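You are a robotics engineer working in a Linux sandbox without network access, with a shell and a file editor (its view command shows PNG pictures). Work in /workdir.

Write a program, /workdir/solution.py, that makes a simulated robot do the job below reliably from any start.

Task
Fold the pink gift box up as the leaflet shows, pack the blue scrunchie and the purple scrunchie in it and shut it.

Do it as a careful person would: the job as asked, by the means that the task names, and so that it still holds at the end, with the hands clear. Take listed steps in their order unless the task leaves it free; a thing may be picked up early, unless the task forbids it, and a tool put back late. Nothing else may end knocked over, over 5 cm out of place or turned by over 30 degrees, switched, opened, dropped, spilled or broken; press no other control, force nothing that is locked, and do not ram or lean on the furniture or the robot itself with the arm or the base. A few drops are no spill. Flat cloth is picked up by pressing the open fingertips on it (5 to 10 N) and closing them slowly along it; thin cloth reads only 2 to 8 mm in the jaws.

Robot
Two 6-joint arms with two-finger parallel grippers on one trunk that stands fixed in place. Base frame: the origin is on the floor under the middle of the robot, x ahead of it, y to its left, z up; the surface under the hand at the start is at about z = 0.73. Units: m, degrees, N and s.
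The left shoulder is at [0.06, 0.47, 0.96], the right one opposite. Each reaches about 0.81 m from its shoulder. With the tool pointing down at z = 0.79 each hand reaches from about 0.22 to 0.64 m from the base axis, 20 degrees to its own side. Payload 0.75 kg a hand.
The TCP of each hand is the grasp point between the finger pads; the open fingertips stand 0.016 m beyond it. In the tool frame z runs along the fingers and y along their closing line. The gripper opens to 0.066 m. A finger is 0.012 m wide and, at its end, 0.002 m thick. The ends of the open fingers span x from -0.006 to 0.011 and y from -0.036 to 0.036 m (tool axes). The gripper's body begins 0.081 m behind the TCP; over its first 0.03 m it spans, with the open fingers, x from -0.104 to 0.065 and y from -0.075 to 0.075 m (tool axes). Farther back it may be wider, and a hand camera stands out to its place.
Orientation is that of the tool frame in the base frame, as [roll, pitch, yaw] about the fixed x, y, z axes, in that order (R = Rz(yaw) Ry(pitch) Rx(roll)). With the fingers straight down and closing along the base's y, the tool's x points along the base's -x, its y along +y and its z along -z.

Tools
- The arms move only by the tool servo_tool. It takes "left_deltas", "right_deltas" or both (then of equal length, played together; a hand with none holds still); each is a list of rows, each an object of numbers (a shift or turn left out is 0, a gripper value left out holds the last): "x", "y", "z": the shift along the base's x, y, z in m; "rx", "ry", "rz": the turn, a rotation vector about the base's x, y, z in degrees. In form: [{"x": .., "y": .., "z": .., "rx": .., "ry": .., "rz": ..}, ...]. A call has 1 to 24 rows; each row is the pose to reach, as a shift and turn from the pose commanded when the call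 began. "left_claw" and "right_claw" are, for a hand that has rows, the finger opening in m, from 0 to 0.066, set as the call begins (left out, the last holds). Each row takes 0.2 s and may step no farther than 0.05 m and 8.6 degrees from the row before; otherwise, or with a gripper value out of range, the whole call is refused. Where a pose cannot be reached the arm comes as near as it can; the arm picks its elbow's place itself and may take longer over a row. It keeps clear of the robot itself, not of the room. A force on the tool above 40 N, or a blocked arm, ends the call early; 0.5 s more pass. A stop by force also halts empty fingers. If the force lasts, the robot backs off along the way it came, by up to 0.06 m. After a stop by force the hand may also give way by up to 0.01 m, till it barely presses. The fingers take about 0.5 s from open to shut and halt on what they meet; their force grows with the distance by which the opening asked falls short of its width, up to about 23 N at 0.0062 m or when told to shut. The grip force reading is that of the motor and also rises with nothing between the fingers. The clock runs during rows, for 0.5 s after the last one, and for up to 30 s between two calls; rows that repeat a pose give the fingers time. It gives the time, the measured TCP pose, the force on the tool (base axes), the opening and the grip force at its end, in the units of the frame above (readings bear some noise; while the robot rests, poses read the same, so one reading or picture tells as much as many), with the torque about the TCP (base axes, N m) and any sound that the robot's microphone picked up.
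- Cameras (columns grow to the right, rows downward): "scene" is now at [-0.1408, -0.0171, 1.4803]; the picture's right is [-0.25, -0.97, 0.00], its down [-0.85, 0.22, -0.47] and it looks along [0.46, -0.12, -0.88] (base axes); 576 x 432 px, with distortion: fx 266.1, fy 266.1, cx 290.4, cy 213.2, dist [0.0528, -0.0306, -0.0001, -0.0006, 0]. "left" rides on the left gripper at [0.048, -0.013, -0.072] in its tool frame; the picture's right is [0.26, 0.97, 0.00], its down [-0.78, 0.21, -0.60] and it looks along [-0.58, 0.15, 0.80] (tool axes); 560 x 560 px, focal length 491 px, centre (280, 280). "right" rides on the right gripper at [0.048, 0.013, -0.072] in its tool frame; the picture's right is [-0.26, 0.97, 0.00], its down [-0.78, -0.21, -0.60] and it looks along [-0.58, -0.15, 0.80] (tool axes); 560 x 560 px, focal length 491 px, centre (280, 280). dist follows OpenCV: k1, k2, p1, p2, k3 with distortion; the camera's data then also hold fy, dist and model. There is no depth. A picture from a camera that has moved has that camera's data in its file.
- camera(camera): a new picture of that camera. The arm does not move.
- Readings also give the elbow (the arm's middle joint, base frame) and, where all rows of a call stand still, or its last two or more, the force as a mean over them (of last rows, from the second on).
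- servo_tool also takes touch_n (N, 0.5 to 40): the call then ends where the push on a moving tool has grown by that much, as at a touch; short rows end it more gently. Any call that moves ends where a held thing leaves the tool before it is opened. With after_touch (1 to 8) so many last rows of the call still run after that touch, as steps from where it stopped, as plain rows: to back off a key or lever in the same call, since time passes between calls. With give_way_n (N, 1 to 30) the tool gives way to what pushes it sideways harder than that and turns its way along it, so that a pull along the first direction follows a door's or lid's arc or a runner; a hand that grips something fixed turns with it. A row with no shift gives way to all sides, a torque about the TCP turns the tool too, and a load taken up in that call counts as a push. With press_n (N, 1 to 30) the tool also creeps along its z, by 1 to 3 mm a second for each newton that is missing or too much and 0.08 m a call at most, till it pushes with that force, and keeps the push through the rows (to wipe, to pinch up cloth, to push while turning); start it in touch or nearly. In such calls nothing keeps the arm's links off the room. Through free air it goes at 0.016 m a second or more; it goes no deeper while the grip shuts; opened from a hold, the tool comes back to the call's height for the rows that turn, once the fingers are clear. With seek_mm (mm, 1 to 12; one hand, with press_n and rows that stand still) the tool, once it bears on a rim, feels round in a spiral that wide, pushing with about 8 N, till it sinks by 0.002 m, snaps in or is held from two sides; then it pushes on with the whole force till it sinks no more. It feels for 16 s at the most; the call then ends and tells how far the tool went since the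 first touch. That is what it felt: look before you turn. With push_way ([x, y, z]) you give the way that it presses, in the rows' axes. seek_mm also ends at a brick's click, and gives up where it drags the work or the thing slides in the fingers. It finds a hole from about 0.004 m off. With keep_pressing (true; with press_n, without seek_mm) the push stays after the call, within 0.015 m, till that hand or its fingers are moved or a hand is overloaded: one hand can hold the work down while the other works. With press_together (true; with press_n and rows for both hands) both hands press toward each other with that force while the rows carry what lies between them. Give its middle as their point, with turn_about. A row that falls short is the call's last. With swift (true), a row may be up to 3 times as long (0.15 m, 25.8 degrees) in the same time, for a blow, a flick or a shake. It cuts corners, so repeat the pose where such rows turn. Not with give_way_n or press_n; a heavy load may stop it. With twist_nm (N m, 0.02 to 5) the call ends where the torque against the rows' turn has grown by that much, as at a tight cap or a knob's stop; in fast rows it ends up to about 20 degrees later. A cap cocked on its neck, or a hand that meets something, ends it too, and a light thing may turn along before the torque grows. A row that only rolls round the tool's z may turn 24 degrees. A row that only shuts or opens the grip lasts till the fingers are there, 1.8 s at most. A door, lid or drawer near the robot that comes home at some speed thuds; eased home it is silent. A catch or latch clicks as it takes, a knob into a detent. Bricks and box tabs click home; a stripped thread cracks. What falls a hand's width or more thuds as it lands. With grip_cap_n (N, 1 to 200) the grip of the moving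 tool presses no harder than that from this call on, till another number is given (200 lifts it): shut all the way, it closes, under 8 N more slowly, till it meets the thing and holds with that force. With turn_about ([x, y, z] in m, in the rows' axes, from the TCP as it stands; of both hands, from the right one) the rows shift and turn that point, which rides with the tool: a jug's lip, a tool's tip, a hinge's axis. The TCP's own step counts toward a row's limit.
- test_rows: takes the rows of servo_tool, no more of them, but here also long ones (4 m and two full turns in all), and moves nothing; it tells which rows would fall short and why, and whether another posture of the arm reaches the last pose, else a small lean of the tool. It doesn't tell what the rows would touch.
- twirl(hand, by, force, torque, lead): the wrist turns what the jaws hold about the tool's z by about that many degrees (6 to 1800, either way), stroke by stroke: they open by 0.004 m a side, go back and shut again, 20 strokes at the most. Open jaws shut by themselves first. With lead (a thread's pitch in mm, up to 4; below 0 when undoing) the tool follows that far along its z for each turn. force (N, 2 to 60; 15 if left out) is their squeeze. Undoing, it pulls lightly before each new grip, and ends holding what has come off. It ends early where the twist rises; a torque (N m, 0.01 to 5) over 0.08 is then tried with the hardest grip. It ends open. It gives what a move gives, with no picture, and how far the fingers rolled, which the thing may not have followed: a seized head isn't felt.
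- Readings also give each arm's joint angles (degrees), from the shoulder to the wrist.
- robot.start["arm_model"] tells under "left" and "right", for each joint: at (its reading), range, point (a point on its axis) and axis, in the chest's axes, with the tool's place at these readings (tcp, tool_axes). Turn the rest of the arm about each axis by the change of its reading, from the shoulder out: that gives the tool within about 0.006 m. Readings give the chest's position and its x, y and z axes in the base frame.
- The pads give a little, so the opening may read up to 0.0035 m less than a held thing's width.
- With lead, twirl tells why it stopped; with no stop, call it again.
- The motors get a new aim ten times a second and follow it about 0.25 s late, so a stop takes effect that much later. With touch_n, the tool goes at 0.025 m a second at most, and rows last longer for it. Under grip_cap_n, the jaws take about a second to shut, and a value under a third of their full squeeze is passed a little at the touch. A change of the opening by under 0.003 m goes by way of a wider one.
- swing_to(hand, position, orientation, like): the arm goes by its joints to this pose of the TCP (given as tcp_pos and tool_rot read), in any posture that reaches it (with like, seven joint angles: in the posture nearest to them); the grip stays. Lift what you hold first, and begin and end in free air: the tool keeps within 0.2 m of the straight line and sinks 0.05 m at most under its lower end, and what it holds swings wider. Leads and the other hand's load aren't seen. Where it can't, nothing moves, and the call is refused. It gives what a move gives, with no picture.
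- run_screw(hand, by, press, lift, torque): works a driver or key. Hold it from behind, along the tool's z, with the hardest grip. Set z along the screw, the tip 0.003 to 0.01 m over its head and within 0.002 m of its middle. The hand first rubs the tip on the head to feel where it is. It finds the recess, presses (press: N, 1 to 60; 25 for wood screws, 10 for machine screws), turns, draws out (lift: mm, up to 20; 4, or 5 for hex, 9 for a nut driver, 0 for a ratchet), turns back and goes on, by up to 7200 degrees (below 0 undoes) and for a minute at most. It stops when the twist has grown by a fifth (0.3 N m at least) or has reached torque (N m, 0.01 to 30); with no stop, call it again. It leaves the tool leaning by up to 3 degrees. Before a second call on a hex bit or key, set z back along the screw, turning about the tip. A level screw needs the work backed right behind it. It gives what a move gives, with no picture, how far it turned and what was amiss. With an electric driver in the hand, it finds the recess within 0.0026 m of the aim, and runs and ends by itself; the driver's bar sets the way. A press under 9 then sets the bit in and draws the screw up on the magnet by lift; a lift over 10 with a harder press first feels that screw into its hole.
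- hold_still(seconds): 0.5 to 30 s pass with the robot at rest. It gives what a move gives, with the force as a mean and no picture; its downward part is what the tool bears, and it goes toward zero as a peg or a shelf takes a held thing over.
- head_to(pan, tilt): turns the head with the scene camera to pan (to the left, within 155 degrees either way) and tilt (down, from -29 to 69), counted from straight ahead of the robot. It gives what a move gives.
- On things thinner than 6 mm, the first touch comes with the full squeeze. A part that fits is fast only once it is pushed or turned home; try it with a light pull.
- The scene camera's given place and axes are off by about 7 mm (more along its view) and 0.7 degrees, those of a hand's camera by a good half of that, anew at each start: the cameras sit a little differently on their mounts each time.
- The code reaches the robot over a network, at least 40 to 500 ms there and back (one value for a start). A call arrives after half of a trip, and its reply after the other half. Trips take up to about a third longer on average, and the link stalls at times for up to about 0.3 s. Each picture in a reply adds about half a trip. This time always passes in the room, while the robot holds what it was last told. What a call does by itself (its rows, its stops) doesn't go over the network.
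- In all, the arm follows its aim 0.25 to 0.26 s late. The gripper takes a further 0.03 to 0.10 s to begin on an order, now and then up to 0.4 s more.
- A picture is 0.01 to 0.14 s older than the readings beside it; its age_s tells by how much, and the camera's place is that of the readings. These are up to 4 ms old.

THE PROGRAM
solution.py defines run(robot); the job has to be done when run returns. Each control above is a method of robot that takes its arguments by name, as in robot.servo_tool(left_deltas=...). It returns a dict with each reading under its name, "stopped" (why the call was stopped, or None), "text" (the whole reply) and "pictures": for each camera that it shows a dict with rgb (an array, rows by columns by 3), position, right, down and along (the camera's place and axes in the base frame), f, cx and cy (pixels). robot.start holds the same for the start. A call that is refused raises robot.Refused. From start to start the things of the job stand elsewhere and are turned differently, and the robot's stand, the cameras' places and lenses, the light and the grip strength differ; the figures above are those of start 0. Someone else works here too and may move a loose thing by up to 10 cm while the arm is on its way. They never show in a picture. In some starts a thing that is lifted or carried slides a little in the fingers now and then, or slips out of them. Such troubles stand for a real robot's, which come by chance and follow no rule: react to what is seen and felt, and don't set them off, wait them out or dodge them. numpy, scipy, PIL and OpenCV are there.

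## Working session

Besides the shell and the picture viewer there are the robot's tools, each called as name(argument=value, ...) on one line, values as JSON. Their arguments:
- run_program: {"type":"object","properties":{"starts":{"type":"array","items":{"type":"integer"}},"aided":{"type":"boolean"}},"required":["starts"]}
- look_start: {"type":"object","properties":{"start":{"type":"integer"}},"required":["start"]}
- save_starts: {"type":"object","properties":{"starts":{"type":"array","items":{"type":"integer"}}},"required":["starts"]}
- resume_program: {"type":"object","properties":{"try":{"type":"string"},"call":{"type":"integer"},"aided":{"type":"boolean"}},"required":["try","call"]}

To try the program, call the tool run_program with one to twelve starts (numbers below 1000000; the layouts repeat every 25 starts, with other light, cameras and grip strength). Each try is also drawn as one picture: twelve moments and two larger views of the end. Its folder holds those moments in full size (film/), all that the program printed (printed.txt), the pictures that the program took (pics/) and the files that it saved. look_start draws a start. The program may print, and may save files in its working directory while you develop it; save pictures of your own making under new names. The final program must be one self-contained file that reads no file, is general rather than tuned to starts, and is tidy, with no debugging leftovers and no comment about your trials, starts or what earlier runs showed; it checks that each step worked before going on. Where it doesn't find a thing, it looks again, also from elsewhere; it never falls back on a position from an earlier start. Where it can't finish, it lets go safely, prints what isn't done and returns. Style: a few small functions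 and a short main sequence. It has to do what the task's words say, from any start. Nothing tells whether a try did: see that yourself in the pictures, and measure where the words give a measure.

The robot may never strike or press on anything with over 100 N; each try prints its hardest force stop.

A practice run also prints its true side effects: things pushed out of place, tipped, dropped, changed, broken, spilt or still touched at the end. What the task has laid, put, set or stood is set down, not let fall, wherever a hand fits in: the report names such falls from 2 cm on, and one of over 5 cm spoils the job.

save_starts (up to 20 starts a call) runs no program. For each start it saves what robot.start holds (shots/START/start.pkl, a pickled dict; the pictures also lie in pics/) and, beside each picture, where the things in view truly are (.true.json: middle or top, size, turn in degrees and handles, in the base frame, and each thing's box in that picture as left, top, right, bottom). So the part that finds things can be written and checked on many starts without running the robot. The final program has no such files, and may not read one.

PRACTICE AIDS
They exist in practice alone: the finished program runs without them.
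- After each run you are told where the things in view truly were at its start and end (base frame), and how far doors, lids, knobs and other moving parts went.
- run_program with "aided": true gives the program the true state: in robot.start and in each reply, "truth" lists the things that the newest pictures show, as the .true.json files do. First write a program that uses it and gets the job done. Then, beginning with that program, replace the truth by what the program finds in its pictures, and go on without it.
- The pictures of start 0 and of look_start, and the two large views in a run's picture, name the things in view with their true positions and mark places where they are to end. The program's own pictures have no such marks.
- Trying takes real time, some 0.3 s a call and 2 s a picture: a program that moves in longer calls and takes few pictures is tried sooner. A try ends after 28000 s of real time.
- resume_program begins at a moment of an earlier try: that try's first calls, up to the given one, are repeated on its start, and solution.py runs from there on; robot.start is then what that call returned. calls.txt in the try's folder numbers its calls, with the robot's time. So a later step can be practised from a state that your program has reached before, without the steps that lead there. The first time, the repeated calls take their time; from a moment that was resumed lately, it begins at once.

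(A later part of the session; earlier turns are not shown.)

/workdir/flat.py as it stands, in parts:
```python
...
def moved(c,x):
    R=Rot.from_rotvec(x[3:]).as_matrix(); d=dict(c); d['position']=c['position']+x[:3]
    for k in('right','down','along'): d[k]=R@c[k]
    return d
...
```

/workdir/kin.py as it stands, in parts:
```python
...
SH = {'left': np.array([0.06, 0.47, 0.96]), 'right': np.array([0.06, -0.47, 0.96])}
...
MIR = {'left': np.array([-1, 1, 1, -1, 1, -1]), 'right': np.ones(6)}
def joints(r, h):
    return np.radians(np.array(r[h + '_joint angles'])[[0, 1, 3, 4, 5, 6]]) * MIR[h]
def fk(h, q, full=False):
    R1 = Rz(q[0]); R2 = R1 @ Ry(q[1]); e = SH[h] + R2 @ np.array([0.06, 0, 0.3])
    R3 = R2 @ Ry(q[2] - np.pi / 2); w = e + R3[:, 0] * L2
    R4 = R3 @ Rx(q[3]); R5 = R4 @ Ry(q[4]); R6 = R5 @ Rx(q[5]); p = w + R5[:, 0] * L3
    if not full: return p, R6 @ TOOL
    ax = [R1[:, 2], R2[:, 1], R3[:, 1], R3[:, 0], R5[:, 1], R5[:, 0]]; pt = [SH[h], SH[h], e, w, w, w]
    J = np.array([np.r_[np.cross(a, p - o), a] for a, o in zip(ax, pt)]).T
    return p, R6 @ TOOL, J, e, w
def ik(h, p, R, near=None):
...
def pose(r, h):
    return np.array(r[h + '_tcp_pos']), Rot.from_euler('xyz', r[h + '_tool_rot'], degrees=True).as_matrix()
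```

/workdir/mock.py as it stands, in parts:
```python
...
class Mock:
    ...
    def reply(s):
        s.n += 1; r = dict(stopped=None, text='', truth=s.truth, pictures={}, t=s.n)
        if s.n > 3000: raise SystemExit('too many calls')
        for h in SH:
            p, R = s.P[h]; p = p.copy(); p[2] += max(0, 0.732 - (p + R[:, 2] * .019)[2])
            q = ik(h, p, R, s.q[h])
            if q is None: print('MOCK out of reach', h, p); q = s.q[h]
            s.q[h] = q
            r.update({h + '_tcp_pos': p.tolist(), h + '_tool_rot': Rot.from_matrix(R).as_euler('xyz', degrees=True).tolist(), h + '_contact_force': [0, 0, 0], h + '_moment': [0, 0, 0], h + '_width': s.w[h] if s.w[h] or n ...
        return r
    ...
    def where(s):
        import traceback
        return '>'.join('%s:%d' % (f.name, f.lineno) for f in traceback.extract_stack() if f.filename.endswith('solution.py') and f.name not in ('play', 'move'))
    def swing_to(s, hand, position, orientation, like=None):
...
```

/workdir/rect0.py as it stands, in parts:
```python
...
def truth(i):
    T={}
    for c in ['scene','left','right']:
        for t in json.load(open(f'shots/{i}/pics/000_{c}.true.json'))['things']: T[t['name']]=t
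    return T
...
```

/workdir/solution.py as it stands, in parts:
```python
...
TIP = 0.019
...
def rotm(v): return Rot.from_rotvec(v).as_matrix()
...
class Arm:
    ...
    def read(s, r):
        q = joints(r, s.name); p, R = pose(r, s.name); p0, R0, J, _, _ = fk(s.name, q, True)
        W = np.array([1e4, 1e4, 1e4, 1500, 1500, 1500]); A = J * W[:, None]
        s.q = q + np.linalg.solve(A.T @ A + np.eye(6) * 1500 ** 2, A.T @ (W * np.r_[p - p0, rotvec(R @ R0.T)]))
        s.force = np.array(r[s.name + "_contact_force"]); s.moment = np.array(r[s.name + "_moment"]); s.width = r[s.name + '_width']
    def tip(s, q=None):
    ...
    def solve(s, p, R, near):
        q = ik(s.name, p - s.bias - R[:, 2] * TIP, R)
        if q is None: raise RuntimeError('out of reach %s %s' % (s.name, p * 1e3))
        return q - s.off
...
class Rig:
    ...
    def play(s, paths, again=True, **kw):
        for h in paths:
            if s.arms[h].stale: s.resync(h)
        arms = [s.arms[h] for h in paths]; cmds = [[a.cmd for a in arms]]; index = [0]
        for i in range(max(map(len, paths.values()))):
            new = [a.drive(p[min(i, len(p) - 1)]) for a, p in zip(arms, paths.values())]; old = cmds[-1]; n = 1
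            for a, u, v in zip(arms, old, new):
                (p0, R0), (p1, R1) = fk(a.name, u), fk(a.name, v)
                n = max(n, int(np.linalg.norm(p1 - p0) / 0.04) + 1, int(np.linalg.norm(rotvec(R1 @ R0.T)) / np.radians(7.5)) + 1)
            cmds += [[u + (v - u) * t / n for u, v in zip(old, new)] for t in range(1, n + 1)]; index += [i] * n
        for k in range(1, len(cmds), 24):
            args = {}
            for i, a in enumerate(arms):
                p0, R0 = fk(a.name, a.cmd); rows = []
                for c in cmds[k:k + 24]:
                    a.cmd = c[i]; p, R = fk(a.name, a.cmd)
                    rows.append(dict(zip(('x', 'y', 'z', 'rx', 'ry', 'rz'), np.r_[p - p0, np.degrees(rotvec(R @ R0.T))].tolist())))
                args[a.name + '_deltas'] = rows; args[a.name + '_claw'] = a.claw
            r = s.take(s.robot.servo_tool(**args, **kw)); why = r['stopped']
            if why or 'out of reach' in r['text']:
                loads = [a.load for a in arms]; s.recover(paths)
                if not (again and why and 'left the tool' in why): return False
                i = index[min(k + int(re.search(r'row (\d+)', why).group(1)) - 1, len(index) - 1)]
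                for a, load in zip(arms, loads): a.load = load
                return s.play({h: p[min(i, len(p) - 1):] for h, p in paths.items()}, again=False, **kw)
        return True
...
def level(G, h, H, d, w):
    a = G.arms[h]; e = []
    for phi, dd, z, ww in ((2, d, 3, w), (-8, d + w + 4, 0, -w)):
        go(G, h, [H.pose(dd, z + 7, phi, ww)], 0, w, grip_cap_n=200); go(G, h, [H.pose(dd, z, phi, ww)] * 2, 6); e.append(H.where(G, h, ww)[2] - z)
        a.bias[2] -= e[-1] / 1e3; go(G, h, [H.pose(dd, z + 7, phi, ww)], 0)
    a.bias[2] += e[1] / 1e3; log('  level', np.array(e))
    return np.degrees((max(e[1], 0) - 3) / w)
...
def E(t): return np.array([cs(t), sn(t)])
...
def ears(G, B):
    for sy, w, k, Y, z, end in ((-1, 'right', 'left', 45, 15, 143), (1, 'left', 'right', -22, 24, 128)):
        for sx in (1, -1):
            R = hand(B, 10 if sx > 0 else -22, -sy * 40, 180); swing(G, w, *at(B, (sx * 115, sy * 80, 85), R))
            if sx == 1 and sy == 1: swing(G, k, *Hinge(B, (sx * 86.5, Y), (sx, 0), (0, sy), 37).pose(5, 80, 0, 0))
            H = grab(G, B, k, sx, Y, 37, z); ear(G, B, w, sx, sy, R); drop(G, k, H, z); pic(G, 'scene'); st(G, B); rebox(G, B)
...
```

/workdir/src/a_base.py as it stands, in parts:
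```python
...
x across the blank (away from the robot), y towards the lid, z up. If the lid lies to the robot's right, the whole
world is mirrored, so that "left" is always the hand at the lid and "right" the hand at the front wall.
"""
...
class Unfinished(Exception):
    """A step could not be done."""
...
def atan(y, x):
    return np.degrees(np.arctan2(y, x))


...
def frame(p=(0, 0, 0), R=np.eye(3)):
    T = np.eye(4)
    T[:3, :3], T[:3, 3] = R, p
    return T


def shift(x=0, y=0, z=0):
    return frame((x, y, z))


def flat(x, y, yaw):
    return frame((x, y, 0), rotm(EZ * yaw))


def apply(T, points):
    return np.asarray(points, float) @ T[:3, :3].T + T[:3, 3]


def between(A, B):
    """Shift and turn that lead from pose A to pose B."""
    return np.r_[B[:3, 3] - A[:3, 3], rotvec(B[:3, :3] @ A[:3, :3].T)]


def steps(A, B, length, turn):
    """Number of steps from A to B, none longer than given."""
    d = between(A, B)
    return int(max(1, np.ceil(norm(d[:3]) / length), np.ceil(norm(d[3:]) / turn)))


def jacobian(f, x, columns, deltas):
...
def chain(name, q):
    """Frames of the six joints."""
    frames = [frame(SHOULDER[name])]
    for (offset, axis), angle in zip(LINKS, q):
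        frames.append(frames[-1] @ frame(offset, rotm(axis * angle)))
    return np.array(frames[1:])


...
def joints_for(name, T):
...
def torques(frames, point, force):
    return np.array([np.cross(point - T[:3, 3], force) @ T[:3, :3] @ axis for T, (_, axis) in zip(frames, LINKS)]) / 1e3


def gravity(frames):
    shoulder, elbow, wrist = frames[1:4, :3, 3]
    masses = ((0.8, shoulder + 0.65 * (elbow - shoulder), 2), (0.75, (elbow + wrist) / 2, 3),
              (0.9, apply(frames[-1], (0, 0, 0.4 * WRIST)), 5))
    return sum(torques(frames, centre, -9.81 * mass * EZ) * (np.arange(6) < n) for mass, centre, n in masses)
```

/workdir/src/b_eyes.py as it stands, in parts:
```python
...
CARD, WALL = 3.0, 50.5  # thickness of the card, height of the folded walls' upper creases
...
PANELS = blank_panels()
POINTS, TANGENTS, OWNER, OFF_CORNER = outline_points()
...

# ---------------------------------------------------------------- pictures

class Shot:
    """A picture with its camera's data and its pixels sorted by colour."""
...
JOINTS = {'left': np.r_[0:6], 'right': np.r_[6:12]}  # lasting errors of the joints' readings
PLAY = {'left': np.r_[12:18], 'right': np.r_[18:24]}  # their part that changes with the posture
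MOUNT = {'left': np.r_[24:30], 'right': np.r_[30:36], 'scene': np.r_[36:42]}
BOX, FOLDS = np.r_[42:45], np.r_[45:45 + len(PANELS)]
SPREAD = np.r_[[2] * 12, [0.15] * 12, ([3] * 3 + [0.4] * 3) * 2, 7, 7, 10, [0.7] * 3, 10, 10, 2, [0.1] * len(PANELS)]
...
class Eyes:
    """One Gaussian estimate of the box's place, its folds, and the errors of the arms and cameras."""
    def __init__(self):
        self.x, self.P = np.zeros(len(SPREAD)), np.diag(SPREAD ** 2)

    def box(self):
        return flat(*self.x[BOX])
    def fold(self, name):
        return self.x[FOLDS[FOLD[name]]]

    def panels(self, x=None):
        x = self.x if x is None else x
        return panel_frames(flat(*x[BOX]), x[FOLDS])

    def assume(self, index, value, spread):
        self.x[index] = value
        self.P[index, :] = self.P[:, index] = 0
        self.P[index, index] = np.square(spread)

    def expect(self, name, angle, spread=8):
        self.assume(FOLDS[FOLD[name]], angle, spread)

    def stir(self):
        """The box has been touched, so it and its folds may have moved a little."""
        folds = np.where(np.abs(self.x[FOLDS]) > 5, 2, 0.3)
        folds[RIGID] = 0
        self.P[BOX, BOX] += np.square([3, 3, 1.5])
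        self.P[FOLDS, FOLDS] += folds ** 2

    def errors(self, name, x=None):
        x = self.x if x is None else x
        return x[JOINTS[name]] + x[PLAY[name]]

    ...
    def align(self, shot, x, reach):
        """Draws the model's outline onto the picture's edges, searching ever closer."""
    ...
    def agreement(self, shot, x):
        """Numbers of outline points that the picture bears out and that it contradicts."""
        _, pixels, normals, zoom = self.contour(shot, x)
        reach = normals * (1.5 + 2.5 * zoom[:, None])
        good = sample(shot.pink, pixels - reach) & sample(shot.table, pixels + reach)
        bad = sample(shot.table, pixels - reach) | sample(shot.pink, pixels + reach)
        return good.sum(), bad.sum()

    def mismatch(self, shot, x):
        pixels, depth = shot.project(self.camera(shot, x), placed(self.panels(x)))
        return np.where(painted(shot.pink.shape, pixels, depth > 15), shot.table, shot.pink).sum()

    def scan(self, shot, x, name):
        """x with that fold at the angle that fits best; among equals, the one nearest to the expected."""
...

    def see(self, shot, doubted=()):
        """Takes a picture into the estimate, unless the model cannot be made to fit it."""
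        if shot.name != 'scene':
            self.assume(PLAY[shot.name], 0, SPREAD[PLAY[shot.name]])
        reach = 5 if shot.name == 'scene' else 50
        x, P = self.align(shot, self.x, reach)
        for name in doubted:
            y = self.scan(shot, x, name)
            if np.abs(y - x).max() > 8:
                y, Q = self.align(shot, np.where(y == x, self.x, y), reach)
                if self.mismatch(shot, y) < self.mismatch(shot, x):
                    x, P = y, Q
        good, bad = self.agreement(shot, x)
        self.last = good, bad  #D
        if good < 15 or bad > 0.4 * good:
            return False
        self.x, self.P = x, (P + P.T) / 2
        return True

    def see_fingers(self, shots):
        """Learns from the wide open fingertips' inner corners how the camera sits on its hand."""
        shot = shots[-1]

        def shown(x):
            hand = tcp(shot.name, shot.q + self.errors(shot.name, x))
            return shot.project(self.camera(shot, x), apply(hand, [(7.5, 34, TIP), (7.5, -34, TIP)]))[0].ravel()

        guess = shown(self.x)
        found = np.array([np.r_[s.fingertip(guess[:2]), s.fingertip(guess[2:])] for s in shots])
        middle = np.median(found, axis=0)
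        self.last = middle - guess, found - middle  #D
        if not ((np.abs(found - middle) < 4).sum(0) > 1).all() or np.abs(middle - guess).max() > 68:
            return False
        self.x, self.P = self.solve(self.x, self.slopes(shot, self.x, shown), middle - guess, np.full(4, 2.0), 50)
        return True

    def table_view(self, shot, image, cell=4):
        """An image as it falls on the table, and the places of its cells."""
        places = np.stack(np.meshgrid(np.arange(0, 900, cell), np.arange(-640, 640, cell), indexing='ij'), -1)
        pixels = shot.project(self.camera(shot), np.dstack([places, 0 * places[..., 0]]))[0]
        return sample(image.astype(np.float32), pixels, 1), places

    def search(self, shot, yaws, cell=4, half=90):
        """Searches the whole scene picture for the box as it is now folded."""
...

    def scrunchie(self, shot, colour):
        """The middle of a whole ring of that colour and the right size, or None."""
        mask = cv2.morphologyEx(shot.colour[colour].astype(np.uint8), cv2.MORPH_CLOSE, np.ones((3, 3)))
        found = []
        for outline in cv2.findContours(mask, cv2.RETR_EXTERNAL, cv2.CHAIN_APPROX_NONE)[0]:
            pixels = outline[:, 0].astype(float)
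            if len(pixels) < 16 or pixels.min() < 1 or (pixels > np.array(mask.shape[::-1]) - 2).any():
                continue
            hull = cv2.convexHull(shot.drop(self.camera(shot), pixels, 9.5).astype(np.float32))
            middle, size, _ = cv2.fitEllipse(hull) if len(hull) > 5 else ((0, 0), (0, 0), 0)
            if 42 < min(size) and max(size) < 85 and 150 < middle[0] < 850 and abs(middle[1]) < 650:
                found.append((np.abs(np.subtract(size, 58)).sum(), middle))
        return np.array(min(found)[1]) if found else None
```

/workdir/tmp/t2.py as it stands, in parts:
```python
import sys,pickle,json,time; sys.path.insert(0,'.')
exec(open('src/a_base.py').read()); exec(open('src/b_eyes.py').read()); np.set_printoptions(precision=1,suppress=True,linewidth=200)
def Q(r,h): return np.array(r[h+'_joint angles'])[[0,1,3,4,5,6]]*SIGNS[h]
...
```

```bash
cd /workdir/src && python3 - <<'E'
s=open('b_eyes.py').read()
a=s.index("    def see(self"); b=s.index("    def see_fingers")
s=s[:a]+'''    def fit(self, shot, doubted):
        reach = 5 if shot.name == 'scene' else 50
        x, P = self.align(shot, self.x, reach)
        for name in doubted:
            y = self.scan(shot, x, name)
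            if np.abs(y - x).max() > 8:
                y, Q = self.align(shot, np.where(y == x, self.x, y), reach)
                if self.mismatch(shot, y) < self.mismatch(shot, x):
                    x, P = y, Q
        return x, (P + P.T) / 2

    def see(self, shot, doubted=()):
        """Takes a picture into the estimate, unless the model cannot be made to fit it."""
        if self.touched:
            self.stir()
        if shot.name != 'scene':
            self.assume(PLAY[shot.name], 0, SPREAD[PLAY[shot.name]])
        for _ in range(2):
            x, P = self.fit(shot, doubted)
            good, bad = self.agreement(shot, x)
            step = (x - self.x)[:FOLDS[0]]
            surprise = step @ np.linalg.solve(self.P[:FOLDS[0], :FOLDS[0]], step)
            self.last = int(good), int(bad), int(surprise)  #D
            if good >= 15 and bad < 0.4 * good and surprise < 50:
                self.x, self.P = x, P
                return True
            self.P[BOX, BOX] += np.square([15, 15, 5])
        return False

'''+s[b:]
s=s.replace("np.diag(SPREAD ** 2)\n","np.diag(SPREAD ** 2)\n        self.touched = False\n").replace("        self.P[FOLDS, FOLDS] += folds ** 2\n","        self.P[FOLDS, FOLDS] += folds ** 2\n        self.touched = False\n")
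open('b_eyes.py','w').write(s)
E
cat > c_rig.py <<'E'
# ---------------------------------------------------------------- the robot

OPEN, FULL_GRIP = 66, 200


def leaning(x, y, camera=180):
    """Fingers down, leaning towards +x and +y by these angles, with the camera on the side of that azimuth."""
    along = np.array([sin(x) / cos(x), sin(y) / cos(y), -1])
    along /= norm(along)
    across = np.array([sin(camera), -cos(camera), 0])
    across -= along * (across @ along)
    across /= norm(across)
    return np.c_[np.cross(across, along), across, along]


def pointing(x, y, z, R):
    """The pose that puts the middle of the fingertips there."""
    return frame((x, y, z), R) @ shift(x=-2.5)


def above(pose, height):
    return shift(z=max(0, height - pose[2, 3])) @ pose


class Hand:
    """An arm with soft joints, aimed so that sag, friction and a wanted push are allowed for."""

    def __init__(self, rig, name, reply):
        self.rig, self.eyes, self.name = rig, rig.eyes, name
        self.real = name if rig.mirror[1, 1] > 0 else OTHER[name]
        self.load, self.trim, self.drift = np.zeros(3), np.zeros(6), np.zeros(6)
        self.claw, self.bias = OPEN, 0.0
        self.read(reply)
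        self.goal = self.sent = self.command = self.q

    def read(self, reply):
        """Takes the joint angles, refined by the more finely read tool position."""
        M = self.rig.mirror
        q = np.delete(reply[self.real + '_joint angles'], 2) * SIGNS[self.name]
        R = Rotation.from_euler('xyz', reply[self.real + '_tool_rot'], degrees=True).as_matrix()
        seen = frame(M @ (np.array(reply[self.real + '_tcp_pos']) * 1e3 - TABLE), M @ R @ M)
        weight = np.repeat([0.4, 1], 3)

        def error(joints):
            return between(seen, tcp(self.name, joints)) * weight

        J = jacobian(error, q, range(6), [0.01] * 6)
        self.q = q - np.linalg.solve(J.T @ J + np.eye(6), J.T @ error(q))
        self.width = reply[self.real + '_width'] * 1e3
        self.force = M @ reply[self.real + '_contact_force']  #D

    def pose(self, q):
        """The fingertips' pose in the box's frame."""
        return inv(self.eyes.box()) @ shift(z=self.bias) @ tcp(self.name, q + self.eyes.errors(self.name)) @ shift(z=TIP)

    def at(self):
        return self.pose(self.q)

    def aim(self):
        return self.pose(self.goal)

    def solve(self, pose):
        T = shift(z=-self.bias) @ self.eyes.box() @ pose @ shift(z=-TIP)
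        return joints_for(self.name, T) - self.eyes.errors(self.name)

    def drive(self, q):
        """The joint command that brings the arm to q."""
        frames = chain(self.name, q)
        weight, push = gravity(frames), torques(frames, apply(frames[-1], (0, 0, WRIST + TIP)), self.load)
        self.goal, q = q, q + self.trim + push / STIFFNESS
        self.drift, self.sent = np.clip(self.drift + (q - self.sent) / 0.1, -1, 1), q
        sag = [0, -0.2 - 0.155 * weight[1], -0.08 * weight[2], -2.4 * weight[3], -0.12, 0]
        friction = [0.15, 0.43 + 0.09 * abs(weight[1] - push[1]), 0.42, 0.05, 0.18, 0.15]
        return q + sag + friction * self.drift

    def swing(self, q):
        """Sends the arm to q outright, which also makes its command known."""
        self.trim, self.load, self.sent = np.zeros(6), np.zeros(3), self.q
        self.command = self.drive(q)
        T, M = tcp(self.name, self.command), self.rig.mirror
        try:
            self.rig.take(self.rig.robot.swing_to(
                hand=self.real, position=((M @ T[:3, 3] + TABLE) / 1e3).tolist(),
                orientation=Rotation.from_matrix(M @ T[:3, :3] @ M).as_euler('xyz', degrees=True).tolist(),
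                like=np.insert(self.command * SIGNS[self.name], 2, 0).tolist()))
        except self.rig.robot.Refused:
            log('swing refused', self.name)  #D
            self.sent = self.q
            self.command = self.drive(self.q)

    def line(self, poses, step=20):
        path, A = [], self.aim()
        for B in poses:
            d, n = between(A, B), steps(A, B, step, 4)
            path += [self.solve(frame(A[:3, 3] + d[:3] * k / n, rotm(d[3:] * k / n) @ A[:3, :3])) for k in range(1, n + 1)]
            A = B
        return path

    def go(self, *poses, load=None, claw=None, cap=None, fix=0, step=20):
        """Moves in straight lines. load: the push in N, downwards or a vector; fix: mm of lag to make up for."""
        self.trim = self.trim + 0.9 * (self.goal - self.q) if fix else np.zeros(6)
        self.trim *= min(1, fix / (1e-9 + norm(between(self.aim(), self.pose(self.goal + self.trim))[:3])))
        if load is not None:
            self.load = self.eyes.box()[:3, :3] @ (load if np.ndim(load) else -load * EZ)
        if claw is not None:
            self.claw = claw
        self.eyes.touched = True
        return self.rig.play({self: self.line(poses, step)}, **({'grip_cap_n': cap} if cap else {}))

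    def stay(self, rows=2, **options):
        return self.go(*[self.aim()] * rows, **options)

    def rise(self, height=80):
        pose = self.aim()
        if pose[2, 3] < height - 15 or self.load.any():
            self.go(pose, above(pose, min(height, pose[2, 3] + 8)), above(pose, height), load=0)

    def travel(self, pose, claw=None, height=80):
        """Goes to a pose by way of that height."""
        self.rise(height)
        a, b = self.goal, self.solve(above(pose, height))
        n = max(steps(self.aim(), self.pose(b), 28, 5.5), int(np.abs(b - a).max() / 6) + 1)
        self.trim, self.claw = np.zeros(6), self.claw if claw is None else claw
        if not self.rig.play({self: [a + (b - a) * k / n for k in range(1, n + 1)] + [b]}):
            raise Unfinished('the %s arm was stopped on its way' % self.real)
        if pose[2, 3] < height:
            self.go(pose)

    def park(self, x=290, height=80):
        spot = frame((x, np.sign(SHOULDER[self.name][1]) * 400, 200), leaning(10, 0))
        self.travel(inv(self.eyes.box()) @ spot, height=height)

    def inspect(self, pose, *doubted, height=80):
        """Looks at the box from a pose, following it if it has been moved."""
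        for attempt in range(4):
            self.travel(shift(z=25 * (attempt // 2)) @ pose, OPEN, height)
            before, shot = self.eyes.box(), self.rig.shoot(self.name)
            aim = self.aim()  #D
            seen = self.eyes.see(shot, doubted)
            seen_log(self, seen, aim, doubted)  #D
            if not seen:
                self.rig.find_box()
            elif norm(between(before, self.eyes.box())[:3]) < 20:
                return shot
        raise Unfinished('the box could not be made out')


class Rig:
    """Both hands and the cameras."""

    def __init__(self, robot, reply, mirrored=False):
        self.robot, self.reply, self.eyes = robot, reply, Eyes()
        self.mirror = np.diag([1.0, -1.0 if mirrored else 1.0, 1.0])
        self.left, self.right = self.hands = [Hand(self, name, reply) for name in SHOULDER]
        self.white = dict.fromkeys(MOUNT, (0.02, -0.08))
        self.clicked = False
        for hand in self.hands:
            hand.swing(hand.q)

    def take(self, reply):
        self.reply, self.clicked = reply, self.clicked or 'click' in reply['text']
        for hand in self.hands:
            hand.read(reply)
        took(reply)  #D

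    def shoot(self, name):
        hand = getattr(self, name, None)
        real = hand.real if hand else name
        reply = self.robot.camera(camera=real)
        took(reply)  #D
        shot = Shot(name, reply['pictures'][real], self.mirror, hand.q if hand else None, self.white[name])
        self.white[name] = shot.white
        return shot

    def views(self):
        """Scene pictures: as things stand, then with the hands out of the way, then with the head turned."""
        yield self.shoot('scene')
        for x, pan in ((290, None), (400, 15), (260, -15)):
            for hand in self.hands:
                hand.park(x, 150)
            if pan:
                self.take(self.robot.head_to(pan=pan, tilt=58))
            yield self.shoot('scene')

    def find_box(self, turn=40):
        for shot in self.views():
            found = self.eyes.search(shot, self.eyes.x[BOX][2] + np.arange(-turn, turn, 4))
            log('search', found, self.eyes.last, self.eyes.x[BOX])  #D
            if found:
                return shot
        raise Unfinished('the box was not found')

    def rows(self, paths):
        """Joint commands in steps that the robot takes, each with the index of the waypoint it leads to."""
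        rows, old = [], [hand.command for hand in paths]
        for i in range(max(map(len, paths.values()))):
            new = [hand.drive(path[min(i, len(path) - 1)]) for hand, path in paths.items()]
            n = max(steps(tcp(hand.name, a), tcp(hand.name, b), 40, 7.5) for hand, a, b in zip(paths, old, new))
            rows += [(i, [a + (b - a) * k / n for a, b in zip(old, new)]) for k in range(1, n + 1)]
            old = new
        return rows

    def send(self, hands, rows, options):
        m, arguments = self.mirror[1, 1], dict(options)
        for k, hand in enumerate(hands):
            start, hand.command = tcp(hand.name, hand.command), rows[-1][1][k]
            deltas = [between(start, tcp(hand.name, row[k])) * [1e-3, m * 1e-3, 1e-3, m, 1, m] for _, row in rows]
            arguments[hand.real + '_deltas'] = [dict(zip(('x', 'y', 'z', 'rx', 'ry', 'rz'), d.tolist())) for d in deltas]
            arguments[hand.real + '_claw'] = float(hand.claw) / 1e3
        self.take(self.robot.servo_tool(**arguments))
        return self.reply['stopped'] or ('out of reach' if 'out of reach' in self.reply['text'] else None)

    def play(self, paths, again=True, **options):
        """Runs joint paths; False if the robot stopped. Card that slides out of the jaws is no reason to stop."""
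        rows = self.rows(paths)
        for k in range(0, len(rows), 24):
            why = self.send(paths, rows[k:k + 24], options)
            if why:
                self.recover(paths)
                row = re.search(r'row (\d+)', why)
                if not (again and row and 'left the tool' in why):
                    return False
                i = rows[min(k + int(row.group(1)), len(rows)) - 1][0]
                return self.play({h: path[min(i, len(path) - 1):] for h, path in paths.items()}, False, **options)
        return True

    def recover(self, moving):
        """A stop resets both arms' commands: sets them anew and lets a holding hand press again."""
        for hand in sorted(self.hands, key=lambda h: h in moving):
            goal, load = hand.goal, hand.load
            hand.swing(hand.q)
            hand.load = load
            if hand not in moving:
                self.send([hand], self.rows({hand: [goal] * 2}), {})


E
cat > d_fold.py <<'E'
# ---------------------------------------------------------------- ways to bend card

class Crease:
    """Poses for work at a crease: the jaws close across it and the fingers lean along it."""

    def __init__(self, point, out, along, lean):
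        self.origin, self.out, along = (np.array([*v, 0.0]) for v in (point, out, along))
        z, x = along * sin(lean) - EZ * cos(lean), -along * cos(lean) - EZ * sin(lean)
        self.R, self.axis, self.along = np.c_[x, np.cross(z, x), z], np.cross(self.out, EZ), along
        self.corner = 7.5 if lean > 0 else -2.5

    def finger(self, w):
        """The lowest corner of the inner (w > 0) or outer (w < 0) fingertip, with the jaws |w| apart."""
        return np.array([self.corner, -np.sign(self.R[:, 1] @ self.out) * w / 2, 0])

    def pose(self, d, z, tilt=0, w=0):
        """That fingertip d beyond the crease at height z, the hand tilted inwards about the crease."""
        return frame(self.origin + self.out * d + EZ * z, rotm(self.axis * tilt) @ self.R) @ shift(*-self.finger(w))

    def view(self, d=15, back=25, z=80):
        return shift(*-back * self.along) @ self.pose(d, z)


def pin(hand, pose, height=80):
    """Presses the shut fingertips on the card, unless they are there already. Tells whether the hand moved."""
    if hand.load.any() and norm(between(hand.aim(), pose)[:3]) < 7:
        return False
    hand.travel(shift(z=7) @ pose, 0, height)
    hand.go(pose)
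    hand.stay(load=15)
    note('pin', hand)  #D
    return True


def level(hand, crease, d, w):
    """Feels for the card and for the table beside it; gives the tilt that sets one fingertip on each."""
    def feel(d, z, tilt, w):
        hand.go(crease.pose(d, z + 7, tilt, w), load=0, claw=abs(w))
        hand.go(*[crease.pose(d, z, tilt, w)] * 2, load=6)
        felt = apply(hand.at(), crease.finger(w))[2] - z
        hand.go(crease.pose(d, z + 7, tilt, w), load=0)
        log('  felt %.1f bias %.1f' % (felt, hand.bias))  #D
        return felt

    hand.bias = np.clip(hand.bias - feel(d, CARD, 2, w), -5, 5)
    return atan(np.clip(feel(d + w + 4, 0, -8, -w), 0, 2) - CARD, w)


def crimp(hand, crease, length, push, gap=5, last=33):
    """Starts a fold: one fingertip bears on the card inside the crease, the other grips the edge and lifts it."""
    w = min(OPEN, length + 22)
    d = length + gap - w
    even = level(hand, crease, d, w)
    for lift in (-0.4, -1.2, 0.4):
        tilt = even + atan(lift, w)
        hand.go(crease.pose(d, 10, tilt, w), load=0, claw=w)
        hand.go(*[crease.pose(d, CARD, tilt, w)] * 2, load=6)
        hand.go(*[crease.pose(d, CARD, tilt, w - gap - 1)] * 3, load=9, claw=w - 20, cap=9)
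        note(' shut', hand)  #D
        hand.go(*[crease.pose(d, CARD, tilt + t, w - gap - 2) for t in np.arange(0.4, 3.3, 0.4)], load=push)
        for tilt in (14, 24, last):
            hand.go(crease.pose(d, CARD + 0.06 * tilt, tilt, hand.width), claw=w - 26 if tilt > 20 else None)
            held = hand.width > hand.claw + 2
            if not held:
                break
        note(' crimp %d' % tilt, hand)  #D
        hand.go(crease.pose(d, CARD + 0.06 * tilt, tilt, hand.width), load=2)
        hand.go(crease.pose(d, 9, tilt, w - 6), crease.pose(d, 11, tilt, w), crease.pose(d, 12, 3, w),
                load=0, claw=w, cap=FULL_GRIP)
        if held or tilt > 20:
            return


def sweep(hand, crease, length, start, end, presses, w, radius, tilt):
    """The outer finger gets under a lifted edge and bends the panel so far over that it springs back upright."""
    def pose(t, bite=0):
        if t <= 90:
            z = 1.5 + length * sin(t) - np.interp(t, [40, 90], [15, 11])
            return crease.pose(length * cos(t) + 1.5 * sin(t) - bite, max(3.5, z), -4, -w)
        r = np.interp(t, [90, 125], [length - 11, radius])
        return crease.pose(*r * ray(t) + 1.5 * ray(t - 90) + [0, 1.5], np.interp(t, [90, 130], [-4, tilt]), -w)

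    start = max(start, 16)
    hand.go(shift(z=10) @ pose(start, -8), pose(start, -8), load=0, claw=w)
    hand.go(*[pose(t, 4 * (t < 50)) for t in np.linspace(start, end, 14)], step=10)
    for end, force in presses:
        if not hand.go(*[pose(end)] * 2, load=force * (EZ * cos(end) - crease.out * sin(end)), fix=8 * (end > 150)):
            break
    note(' swept', hand)  #D
    hand.go(*[pose(t) for t in np.linspace(end, 70, 9)], pose(70, -12), load=0)


def shove(hand, crease, length, start, end, spiral=0.0):
    """The shut fingers slide under a lifted edge and push the panel over."""
    tilt, slope = -38, 63

    def pose(t, back=0):
        face = 1.5 * ray(t - 90) + [0, 1.5]
        if t < slope:
            edge = length * ray(t) + face
            d, z = edge - min(12, (edge[1] - 4) / sin(slope)) * ray(slope)
        else:
            d, z = (length - 12 - (t - slope) * spiral) * ray(t) + face
        return crease.pose(d - 2 * cos(180 + tilt) + back, max(3.5, z - 2 * sin(180 + tilt)), tilt)

    hand.travel(shift(z=20) @ pose(start, 8), 0, 60)
    hand.go(pose(start, 8), *[pose(t) for t in np.linspace(start, end, 18)], step=10)
    note(' shoved', hand)  #D
    hand.go(*[pose(t) for t in np.linspace(end, 70, 6)], pose(70, 12))


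def pinch(hand, crease, z):
    """Takes an upright wall between the fingers; tells whether it is there."""
    hand.travel(crease.pose(4, z), 52)
    hand.go(*[crease.pose(0, z)] * 4, claw=0, cap=FULL_GRIP)
    note(' pinch', hand)  #D
    return 0.8 < hand.width < 14


def let_go(hand):
    hand.stay(3, claw=52)
    hand.rise()


def repeat(what, done, action, tries=4):
    """Acts till a check finds the step done."""
    for _ in range(tries):
        if done():
            return
        action()
    if not done():
        raise Unfinished(what)


# ---------------------------------------------------------------- the steps of the leaflet

BENCH = (380, -40)  # where both arms reach every part of the blank
SIDES = {-1: 'near ', 1: 'far '}


def carry(rig, x, y):
    """Drags the box by an upright side till it lies square at that place."""
    hand, eyes = rig.right, rig.eyes

    def there():
        return (np.abs(eyes.x[BOX] - [x, y, 0]) < [12, 16, 5]).all()

    def drag():
        sides = [s for s in ((-1, 1) if eyes.x[BOX][0] > 365 else (1, -1)) if eyes.fold(SIDES[s] + 'side') > 60]
        crease = Crease((sides[0] * 86.5, -20), (sides[0], 0), (0, 1), 5)
        rig.left.park()
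        hand.inspect(crease.view(-15, 50))
        if pinch(hand, crease, 20):
            start, goal = eyes.x[BOX].copy(), np.array([x, y, 0])
            moves = [inv(eyes.box()) @ flat(*place) for place in np.linspace(start, goal, 9)]
            hand.go(*[move @ crease.pose(0, 22) for move in moves], moves[-1] @ crease.pose(0, 20))
            eyes.assume(BOX, goal, [8, 8, 3])
        let_go(hand)
        hand.inspect(crease.view(-15, 50))

    repeat('moving the box', there, drag)


def fold_panel(hand, view, name, upright, start, finish, prepare):
    """Crimps a panel while it lies flat, then bends it over, till it stands."""
    eyes = hand.eyes
    for _ in range(7):
        prepare()
        hand.inspect(view, name)
        angle = eyes.fold(name)
        if angle > upright:
            return
        acted = start() if angle < 7 else finish(angle)
        if acted:
            eyes.expect(name, 15 if angle < 7 else upright + 10, 15)
    raise Unfinished('folding the ' + name)


def fold_side(rig, s, place=None):
    hand, eyes, name = rig.right, rig.eyes, SIDES[s] + 'side'
    crease = Crease((s * 86.5, -42), (s, 0), (0, 1), 12)

    def hold():
        if pin(rig.left, pointing(0, 55, CARD, leaning(0, -38))):
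            hand.inspect(crease.view())

    def start():
        hold()
        crimp(hand, crease, 49, 23 if s > 0 else 18)
        return True

    def finish(angle):
        hold()
        sweep(hand, crease, 49, angle, 135, ((142, 12), (151, 20), (160, 22), (162, 22)), 60, 43, -22)
        for ear in ('front ear', 'back ear'):
            eyes.expect(SIDES[s] + ear, -38, 12)
        return True

    fold_panel(hand, crease.view(), name, 76, start, finish, lambda: place and carry(rig, *place))
    rig.left.rise()


def fold_ear(rig, s, end):
    """One hand pinches the side while the other swings its ear round against it."""
    name = SIDES[s] + ('front ear' if end < 0 else 'back ear')
    hand, holder, y, z = (rig.right, rig.left, 45, 15) if end < 0 else (rig.left, rig.right, -22, 24)
    side, R = Crease((s * 86.5, y), (s, 0), (0, end), 37), leaning(10 if s > 0 else -22, -end * 40)
    view = pointing(s * 86.5 - 45, end * 80, 85, R)

    def pose(t):
        r = np.interp(t, [90, 170], [34, 29])
        return pointing(s * (86.5 - r * sin(t) - 6.5 * sin(max(0, t - 90))), end * (60.7 + r * cos(t)), 32, R)

    def swing():
        if pinch(holder, side, z):
            hand.travel(pose(-72), 0)
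            hand.go(*[pose(t) for t in np.linspace(-55, 178, 18)])
            hand.stay(4, load=4 * s * EX)
            note(' ear', hand, holder)  #D
            hand.go(*[pose(t) for t in np.linspace(160, 62, 6)], load=0)
            hand.rise()
            rig.eyes.expect(name, 90)
        let_go(holder)

    def folded():
        hand.inspect(view, name)
        return rig.eyes.fold(name) > 60

    hand.travel(view, OPEN)
    holder.travel(side.pose(4, 80), 52)
    repeat('folding the ' + name, folded, swing, 3)


def fold_inner_wall(rig):
    hand, R = rig.right, leaning(0, -38)
    top, inner = Crease((0, -112.9), (0, -1), (1, 0), 4), Crease((15, -119.9), (0, -1), (1, 0), -5)

    def start():
        if pin(rig.left, pointing(0, 90, CARD, R)):
            hand.inspect(top.view())
        crimp(hand, top, 53.8, 18, gap=4)
        rig.eyes.expect('top', 2, 2)
        return True

    def finish(angle):
        hand.travel(inner.pose(60, 60, -38), 0, 60)
        pin(rig.left, pointing(0, -80, CARD, R))
        shove(hand, inner, 46.8, max(11, angle), 168, 0.05)
        hand.rise(60)
        pin(rig.left, pointing(-18, 12, CARD, leaning(0, -42)), 25)
        rig.eyes.expect('top', 5, 3)
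        return True

    hand.travel(top.view(), OPEN)
    fold_panel(hand, top.view(), 'inner', 62, start, finish, lambda: carry(rig, *BENCH))


def lift_front(rig):
    """Lifts the front wall off the table by the upright inner wall."""
    hand, crease = rig.right, Crease((22, -64.1), (0, -1), (1, 0), -5)

    def pose(t):
        return crease.pose(*48.8 * ray(t) + 7 * ray(t + 5) + 29 * ray(93 + 0.55 * t) + [0, 1.5], 0.55 * t)

    hand.travel(crease.pose(55, 32), 50)
    hand.go(*[crease.pose(53, 32)] * 4, claw=0)
    hand.go(*[pose(t) for t in (*np.linspace(0, 46, 7), 34, 22)])
    hand.stay(claw=60)
    rig.eyes.expect('front', 15, 6)


def roll_front(rig, start):
    """The outer finger raises the front wall; then the closing jaws roll the inner wall down over the ears."""
    hand, crease = rig.right, Crease((52, -62.1), (0, -1), (1, 0), -8)

    def pose(t):
        d, z = np.interp(t, [20, 50, 90], [48, 42, 39]) * ray(t) + 1.5 * ray(t - 90) + [0, 1.5]
        return crease.pose(d, z - np.interp(t, [20, 50], [9, 0]), np.interp(t, [20, 50], [-40, -45]), -OPEN)

    hand.go(crease.pose(68, 60, -30, -OPEN), crease.pose(64, 8, -40, -OPEN), load=0, claw=OPEN)
    for angles in ((20, 30, 40, 50), (60, 70), (80, 90), (90,)):
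        hand.go(*map(pose, angles), step=10, fix=10 * (angles[0] > 20))
    note(' raised', hand)  #D
    for z, tilt, w in ((39, -45, 58), (35, -38, 52), (27.7, -30, 48), (23.4, -22, 40.5), (20.3, -13, 31),
                       (18.4, -6, 23.4), (15.8, -2, 16), (14, 0, 0)):
        hand.go(*[crease.pose(1.5, z, tilt, -max(w, 10))] * 2, claw=w, fix=6)
        note(' down', hand)  #D
    hand.go(*[crease.pose(1.5, 12, 0, -10)] * 3, load=15)
    note(' pushed', hand)  #D


def seat_front(rig):
    """The other hand presses the rolled wall down till its tabs drop into their slots."""
    hand, presser, R = rig.right, rig.left, leaning(8, -25, 270)
    held = hand.at()
    hand.go(held, held, load=0)
    presser.travel(pointing(-45, -59, 60, R))
    presser.go(*[pointing(-45, -59, 52, R)] * 2)
    presser.go(*[pointing(-45, -59, 54, R)] * 2, load=12)
    hand.stay(claw=7)
    for force in (18, 24, 28):
        presser.go(*[pointing(-45, -58, 52, R)] * 2, load=force)
        note(' ridge', hand, presser)  #D
    hand.stay(claw=30)
    note(' released', hand, presser)  #D
    presser.rise(90)
    presser.travel(pointing(-18, 60, 90, leaning(0, -42)))
    hand.rise()
    for name, angle in (('front', 90), ('top', 83), ('inner', 97)):
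        rig.eyes.expect(name, angle)


def fold_front(rig):
    hand, eyes = rig.right, rig.eyes
    view = Crease((20, -64.1), (0, -1), (1, 0), -5).view(45, 45, 85)
    for _ in range(7):
        hand.inspect(view, 'front', 'inner')
        angle = eyes.fold('front')
        if angle > 78:
            return
        if pin(rig.left, pointing(-18, 12, CARD, leaning(0, -42))):
            hand.inspect(view)
        if angle < 9:
            lift_front(rig)
        else:
            roll_front(rig, angle)
            seat_front(rig)
    raise Unfinished('locking the front wall')


def fold_wing(rig, s, place):
    hand, name = rig.left, SIDES[s] + 'wing'
    crease = Crease((s * 82, 198), (s, 0), (0, -s), 5.5 * s)
    spot = pointing(-62, 123, CARD, leaning(30, 22, 150)) if s > 0 else pointing(10, 122, CARD, leaning(0, 40))
    view = crease.view(0, 10)

    def hold():
        if pin(rig.right, spot):
            hand.inspect(view)

    def start():
        hold()
        crimp(hand, crease, 40.6, 22 if s > 0 else 18, last=31)
        return True

    def finish(angle):
        hold()
        sweep(hand, crease, 40.6, angle, 160, ((170, 4), (180, 8)), 50, 32, -10)
        return True

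    fold_panel(hand, view, name, 80, start, finish, lambda: carry(rig, *place))
    rig.right.travel(pointing(0, 40, 90, leaning(0, 40)))


def fold_flap(rig):
    hand, R = rig.left, leaning(0, 40)
    crease = Crease((0, 231.1), (0, 1), (1, 0), 4)

    def start():
        if pin(rig.right, pointing(8, 100, CARD, R)):
            hand.inspect(crease.view())
        crimp(hand, crease, 39.3, 18)
        return True

    def finish(angle):
        hand.travel(crease.pose(50, 60, -38), 0, 60)
        pin(rig.right, pointing(8, 160, CARD, R), 25)
        shove(hand, crease, 39.3, max(14, angle), 152)
        hand.rise(60)
        rig.right.rise(20)
        rig.right.travel(pointing(8, 100, 20, R), height=20)
        return True

    fold_panel(hand, crease.view(), 'flap', 58, start, finish, lambda: carry(rig, *BENCH))


BACK = Crease((0, 64.1), (0, 1), (1, 0), 8)


def behind(point, tilt, w):
    """A fingertip's back against the outside of the back wall or lid."""
    return BACK.pose(*point - 2 * ray(180 + tilt), tilt, w)


def under_lid(t, w, back=0):
    """A fingertip under the lid while it and the back wall lean at angle t."""
    radius = (114 if w else 132) + t / 12
    return behind(radius * ray(t) + 1.5 * ray(t - 90) + [back, 1.5], np.interp(t, [25, 47, 90], [-52, -46, -40]), w)


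def lift_back(rig):
    """Lifts the lid and the back wall by the flap, keeping them taut."""
    hand, flap = rig.left, rig.eyes.fold('flap')

    def pose(t, away=0):
        d, z = (167 + min(3, t / 5)) * ray(t) + (24 + away) * ray(t + flap) + [0, 1.5]
        return BACK.pose(d, z, t + flap - 90)

    hand.go(pose(0, 40), pose(0), claw=40)
    hand.stay(4, claw=0)
    hand.go(*[pose(t) for t in (*np.linspace(0, 58, 8), 48, 38, 28, 20)])
    hand.go(pose(20), pose(20), pose(20, 35), claw=50)
    rig.eyes.expect('back', 17)


def raise_back(rig, start):
    hand = rig.left
    hand.go(behind(np.array([215, 150]), -30, 0), under_lid(start - 3, 0, 60), under_lid(start - 3, 0), claw=0)
    hand.go(*[under_lid(t, 0) for t in np.linspace(start, 93, 10)])
    note(' back up', hand, rig.right)  #D
    hand.go(*[under_lid(t, 0) for t in np.linspace(80, 33, 6)], under_lid(30, 0, 70))
    rig.eyes.expect('back', 33)


LID_VIEW = BACK.view(165, 60, 170)


def fold_back(rig):
    for _ in range(5):
        rig.left.inspect(LID_VIEW, 'back', height=170)
        angle = rig.eyes.fold('back')
        if angle > 27:
            return rig.right.rise()
        if pin(rig.right, pointing(8, -2, CARD, leaning(0, 24))):
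            rig.left.inspect(LID_VIEW, height=170)
        if angle < 11:
            lift_back(rig)
        else:
            raise_back(rig, angle)
    raise Unfinished('raising the back wall')


def over_lid(t):
    """The upper fingertip on the outside of the lid, folded by t with the back wall upright."""
    return behind(np.interp(t, [0, 30, 60], [72, 45, 35]) * ray(90 + t) + 1.5 * ray(t) + [0, 50.5], -40, 44)


def on_flap(lid, flap, away=0):
    """The shut fingertips on the outside of the flap."""
    y, z = 118 * ray(90 + lid) + 19 * ray(90 + lid + flap) + (1.5 + away) * ray(lid + flap) + [64.1, WALL]
    return pointing(0, y, z, leaning(0, 50))


def fold_lid_over(rig):
    """The right hand holds the front wall while the left one raises the back wall and bends the lid over."""
    left, right, start = rig.left, rig.right, rig.eyes.fold('back')
    pin(right, pointing(0, -59, 52, leaning(0, 42)))
    right.stay(load=np.array([0, 5, -16]))
    left.go(behind(np.array([215, 170]), -30, 0), under_lid(start, 44, 70), under_lid(start, 44), claw=44)
    left.go(*[under_lid(t, 44) for t in np.linspace(start + 5, 90, 7)])
    for angles in ((10, 20, 30), (40, 52)):
        left.go(*map(over_lid, angles), fix=6)
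        note(' over', left, right)  #D
    right.rise(58)
    right.go(pointing(0, -95, 85, leaning(0, 42)))
    left.go(*[over_lid(60)] * 2, fix=6)


def tuck_lid(rig):
    """The right hand steers the flap in behind the front wall and presses the lid home."""
    left, right, flap, R = rig.left, rig.right, rig.eyes.fold('flap') - 3, leaning(0, 25)
    right.go(on_flap(60, flap, 25), on_flap(60, flap, 5))
    left.trim = np.zeros(6)
    for lid, flap in ((60, 85), (62, 100), (64, 112), (70, 112), (76, 108)):
        rig.play({right: right.line([on_flap(lid, flap)] * 2), left: left.line([over_lid(lid - 2)] * 2)})
        note(' tuck', left, right)  #D
    right.go(on_flap(76, 108, 12), pointing(0, -70, 100, leaning(0, 50)), pointing(0, -40, 100, R))
    for z in (70, 60, 52):
        right.go(*[pointing(0, -42, z, R)] * 2)
    right.stay(load=12)
    note(' pressed', left, right)  #D
    left.go(shift(0, 40, 60) @ over_lid(76))
    right.rise(100)
    for name in ('back', 'lid', 'flap'):
        rig.eyes.expect(name, 88)


def shut_lid(rig):
    left, right = rig.left, rig.right
    left.inspect(LID_VIEW, 'back', height=170)
    right.inspect(pointing(-45, -75, 100, leaning(0, 42)))
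    fold_lid_over(rig)
    tuck_lid(rig)
    right.inspect(pointing(-45, -75, 100, leaning(0, 42)), 'lid')


E
cat > e_job.py <<'E'
# ---------------------------------------------------------------- the scrunchies

def find_scrunchie(rig, colour):
    for shot in rig.views():
        place = rig.eyes.scrunchie(shot, colour)
        log('scene', colour, place, truth_of(rig, colour + ' scrunchie'))  #D
        if place is not None:
            return place
    raise Unfinished('the %s scrunchie was not found' % colour)


def reaching(hand, place, z):
    """The open jaws round a place on the table, leaning outwards as far as the arm's reach needs."""
    out = place - SHOULDER[hand.name][:2]
    azimuth = np.clip(atan(out[1], out[0]), -40, 40)
    lean = np.interp(norm(out), [400, 500, 680], [0, 10, 38])
    R = rotm(EZ * azimuth) @ leaning(lean, 0)
    return inv(hand.eyes.box()) @ frame((*place, z), R) @ shift(x=-2.5, z=-2.5 * np.tan(np.radians(lean)) * 2)


def pick(rig, colour):
    """Takes a scrunchie between the fingers of the nearer hand and gives that hand."""
    for _ in range(5):
        place = find_scrunchie(rig, colour)
        hand = rig.left if place[1] > rig.eyes.x[BOX][1] else rig.right
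        for _ in range(3):
            grasp = reaching(hand, place, 3)
            hand.travel(above(shift(*25 * grasp[:3, 0]) @ grasp, 80), OPEN, 160)
            hand.stay()
            seen = rig.eyes.scrunchie(rig.shoot(hand.name), colour)
            log(hand.name, colour, seen)  #D
            if seen is None or norm(seen - place) < 15:
                break
            place = seen
        if seen is not None:
            grasp = reaching(hand, seen, 3)
            hand.go(grasp @ shift(z=-35), grasp @ shift(z=-20))
            hand.go(grasp, grasp, step=8)
            hand.stay(6, claw=0, cap=14)
            note(' grasp', hand)  #D
            hand.go(grasp @ shift(z=-40), step=10)
            note(' lifted', hand)  #D
            if hand.width > 8:
                return hand
        hand.park(height=160)
    raise Unfinished('picking up the %s scrunchie' % colour)


def set_down(hand, pose):
    hand.travel(above(pose, 70), height=160)
    if hand.width > 8:
        hand.go(pose, pose, step=12)
        hand.stay(3, claw=min(OPEN, max(hand.width + 8, 62)), cap=FULL_GRIP)
        note(' set down', hand)  #D
    hand.rise(160)


def in_the_way(rig, places, benches):
    """Which places the blank would sweep over or the fingers would need."""
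    outline = cv2.convexHull(POINTS[:, :2].astype(np.float32))
    boxes = [(flat(*place, 0), 55) for place in benches]
    boxes += [(flat(*place), 36) for place in np.linspace(rig.eyes.x[BOX], (*benches[0], 0), 6)[1:]]
    return np.array([any(cv2.pointPolygonTest(outline, apply(inv(box), (*p, 0))[:2].tolist(), True) > -margin
                         for box, margin in boxes) for p in places])


def free_spot(rig, place, benches):
    """The nearest bare bit of table that is out of the way and well off the leaflet."""
    shot = rig.shoot('scene')
    table, places = rig.eyes.table_view(shot, shot.table)
    pink = rig.eyes.table_view(shot, shot.pink)[0] > 0.9
    table = (table > 0.5) | (norm(places - place, axis=2) < 45)
    leaflet = pink & (places[..., 0] > rig.eyes.x[BOX][0] + 225)
    room = [4 * cv2.distanceTransform(m.astype(np.uint8), cv2.DIST_L2, 5) for m in (table, ~leaflet)]
    shoulder = SHOULDER['left' if place[1] > 0 else 'right'][:2]
    spots = places[(room[0] > 50) & (room[1] > 150) & (places[..., 0] > 290) & (norm(places - shoulder, axis=2) < 620)]
    spots = spots[np.argsort(norm(spots - place, axis=1))][:3000:3]
    spots = spots[~in_the_way(rig, spots, benches) & ~in_the_way(rig, spots - [0, 10 * np.sign(place[1])], benches)]
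    return spots[0] if len(spots) else None


def clear_away(rig, colour, benches):
    for _ in range(3):
        place = find_scrunchie(rig, colour)
        spot = free_spot(rig, place, benches) if in_the_way(rig, [place], benches)[0] else None
        log('clear', colour, place, spot)  #D
        if spot is None:
            return
        hand = pick(rig, colour)
        set_down(hand, reaching(hand, spot, 4))
        hand.park(height=160)


def pack(rig, colour, s):
    spot = pointing(s * 34, 3, CARD + 5, leaning(10, 0))

    def packed():
        x, y, _ = apply(inv(rig.eyes.box()), (*find_scrunchie(rig, colour), 0))
        return abs(x) < 75 and abs(y) < 50

    def put_in():
        hand = pick(rig, colour)
        set_down(hand, spot)
        hand.park(height=160)

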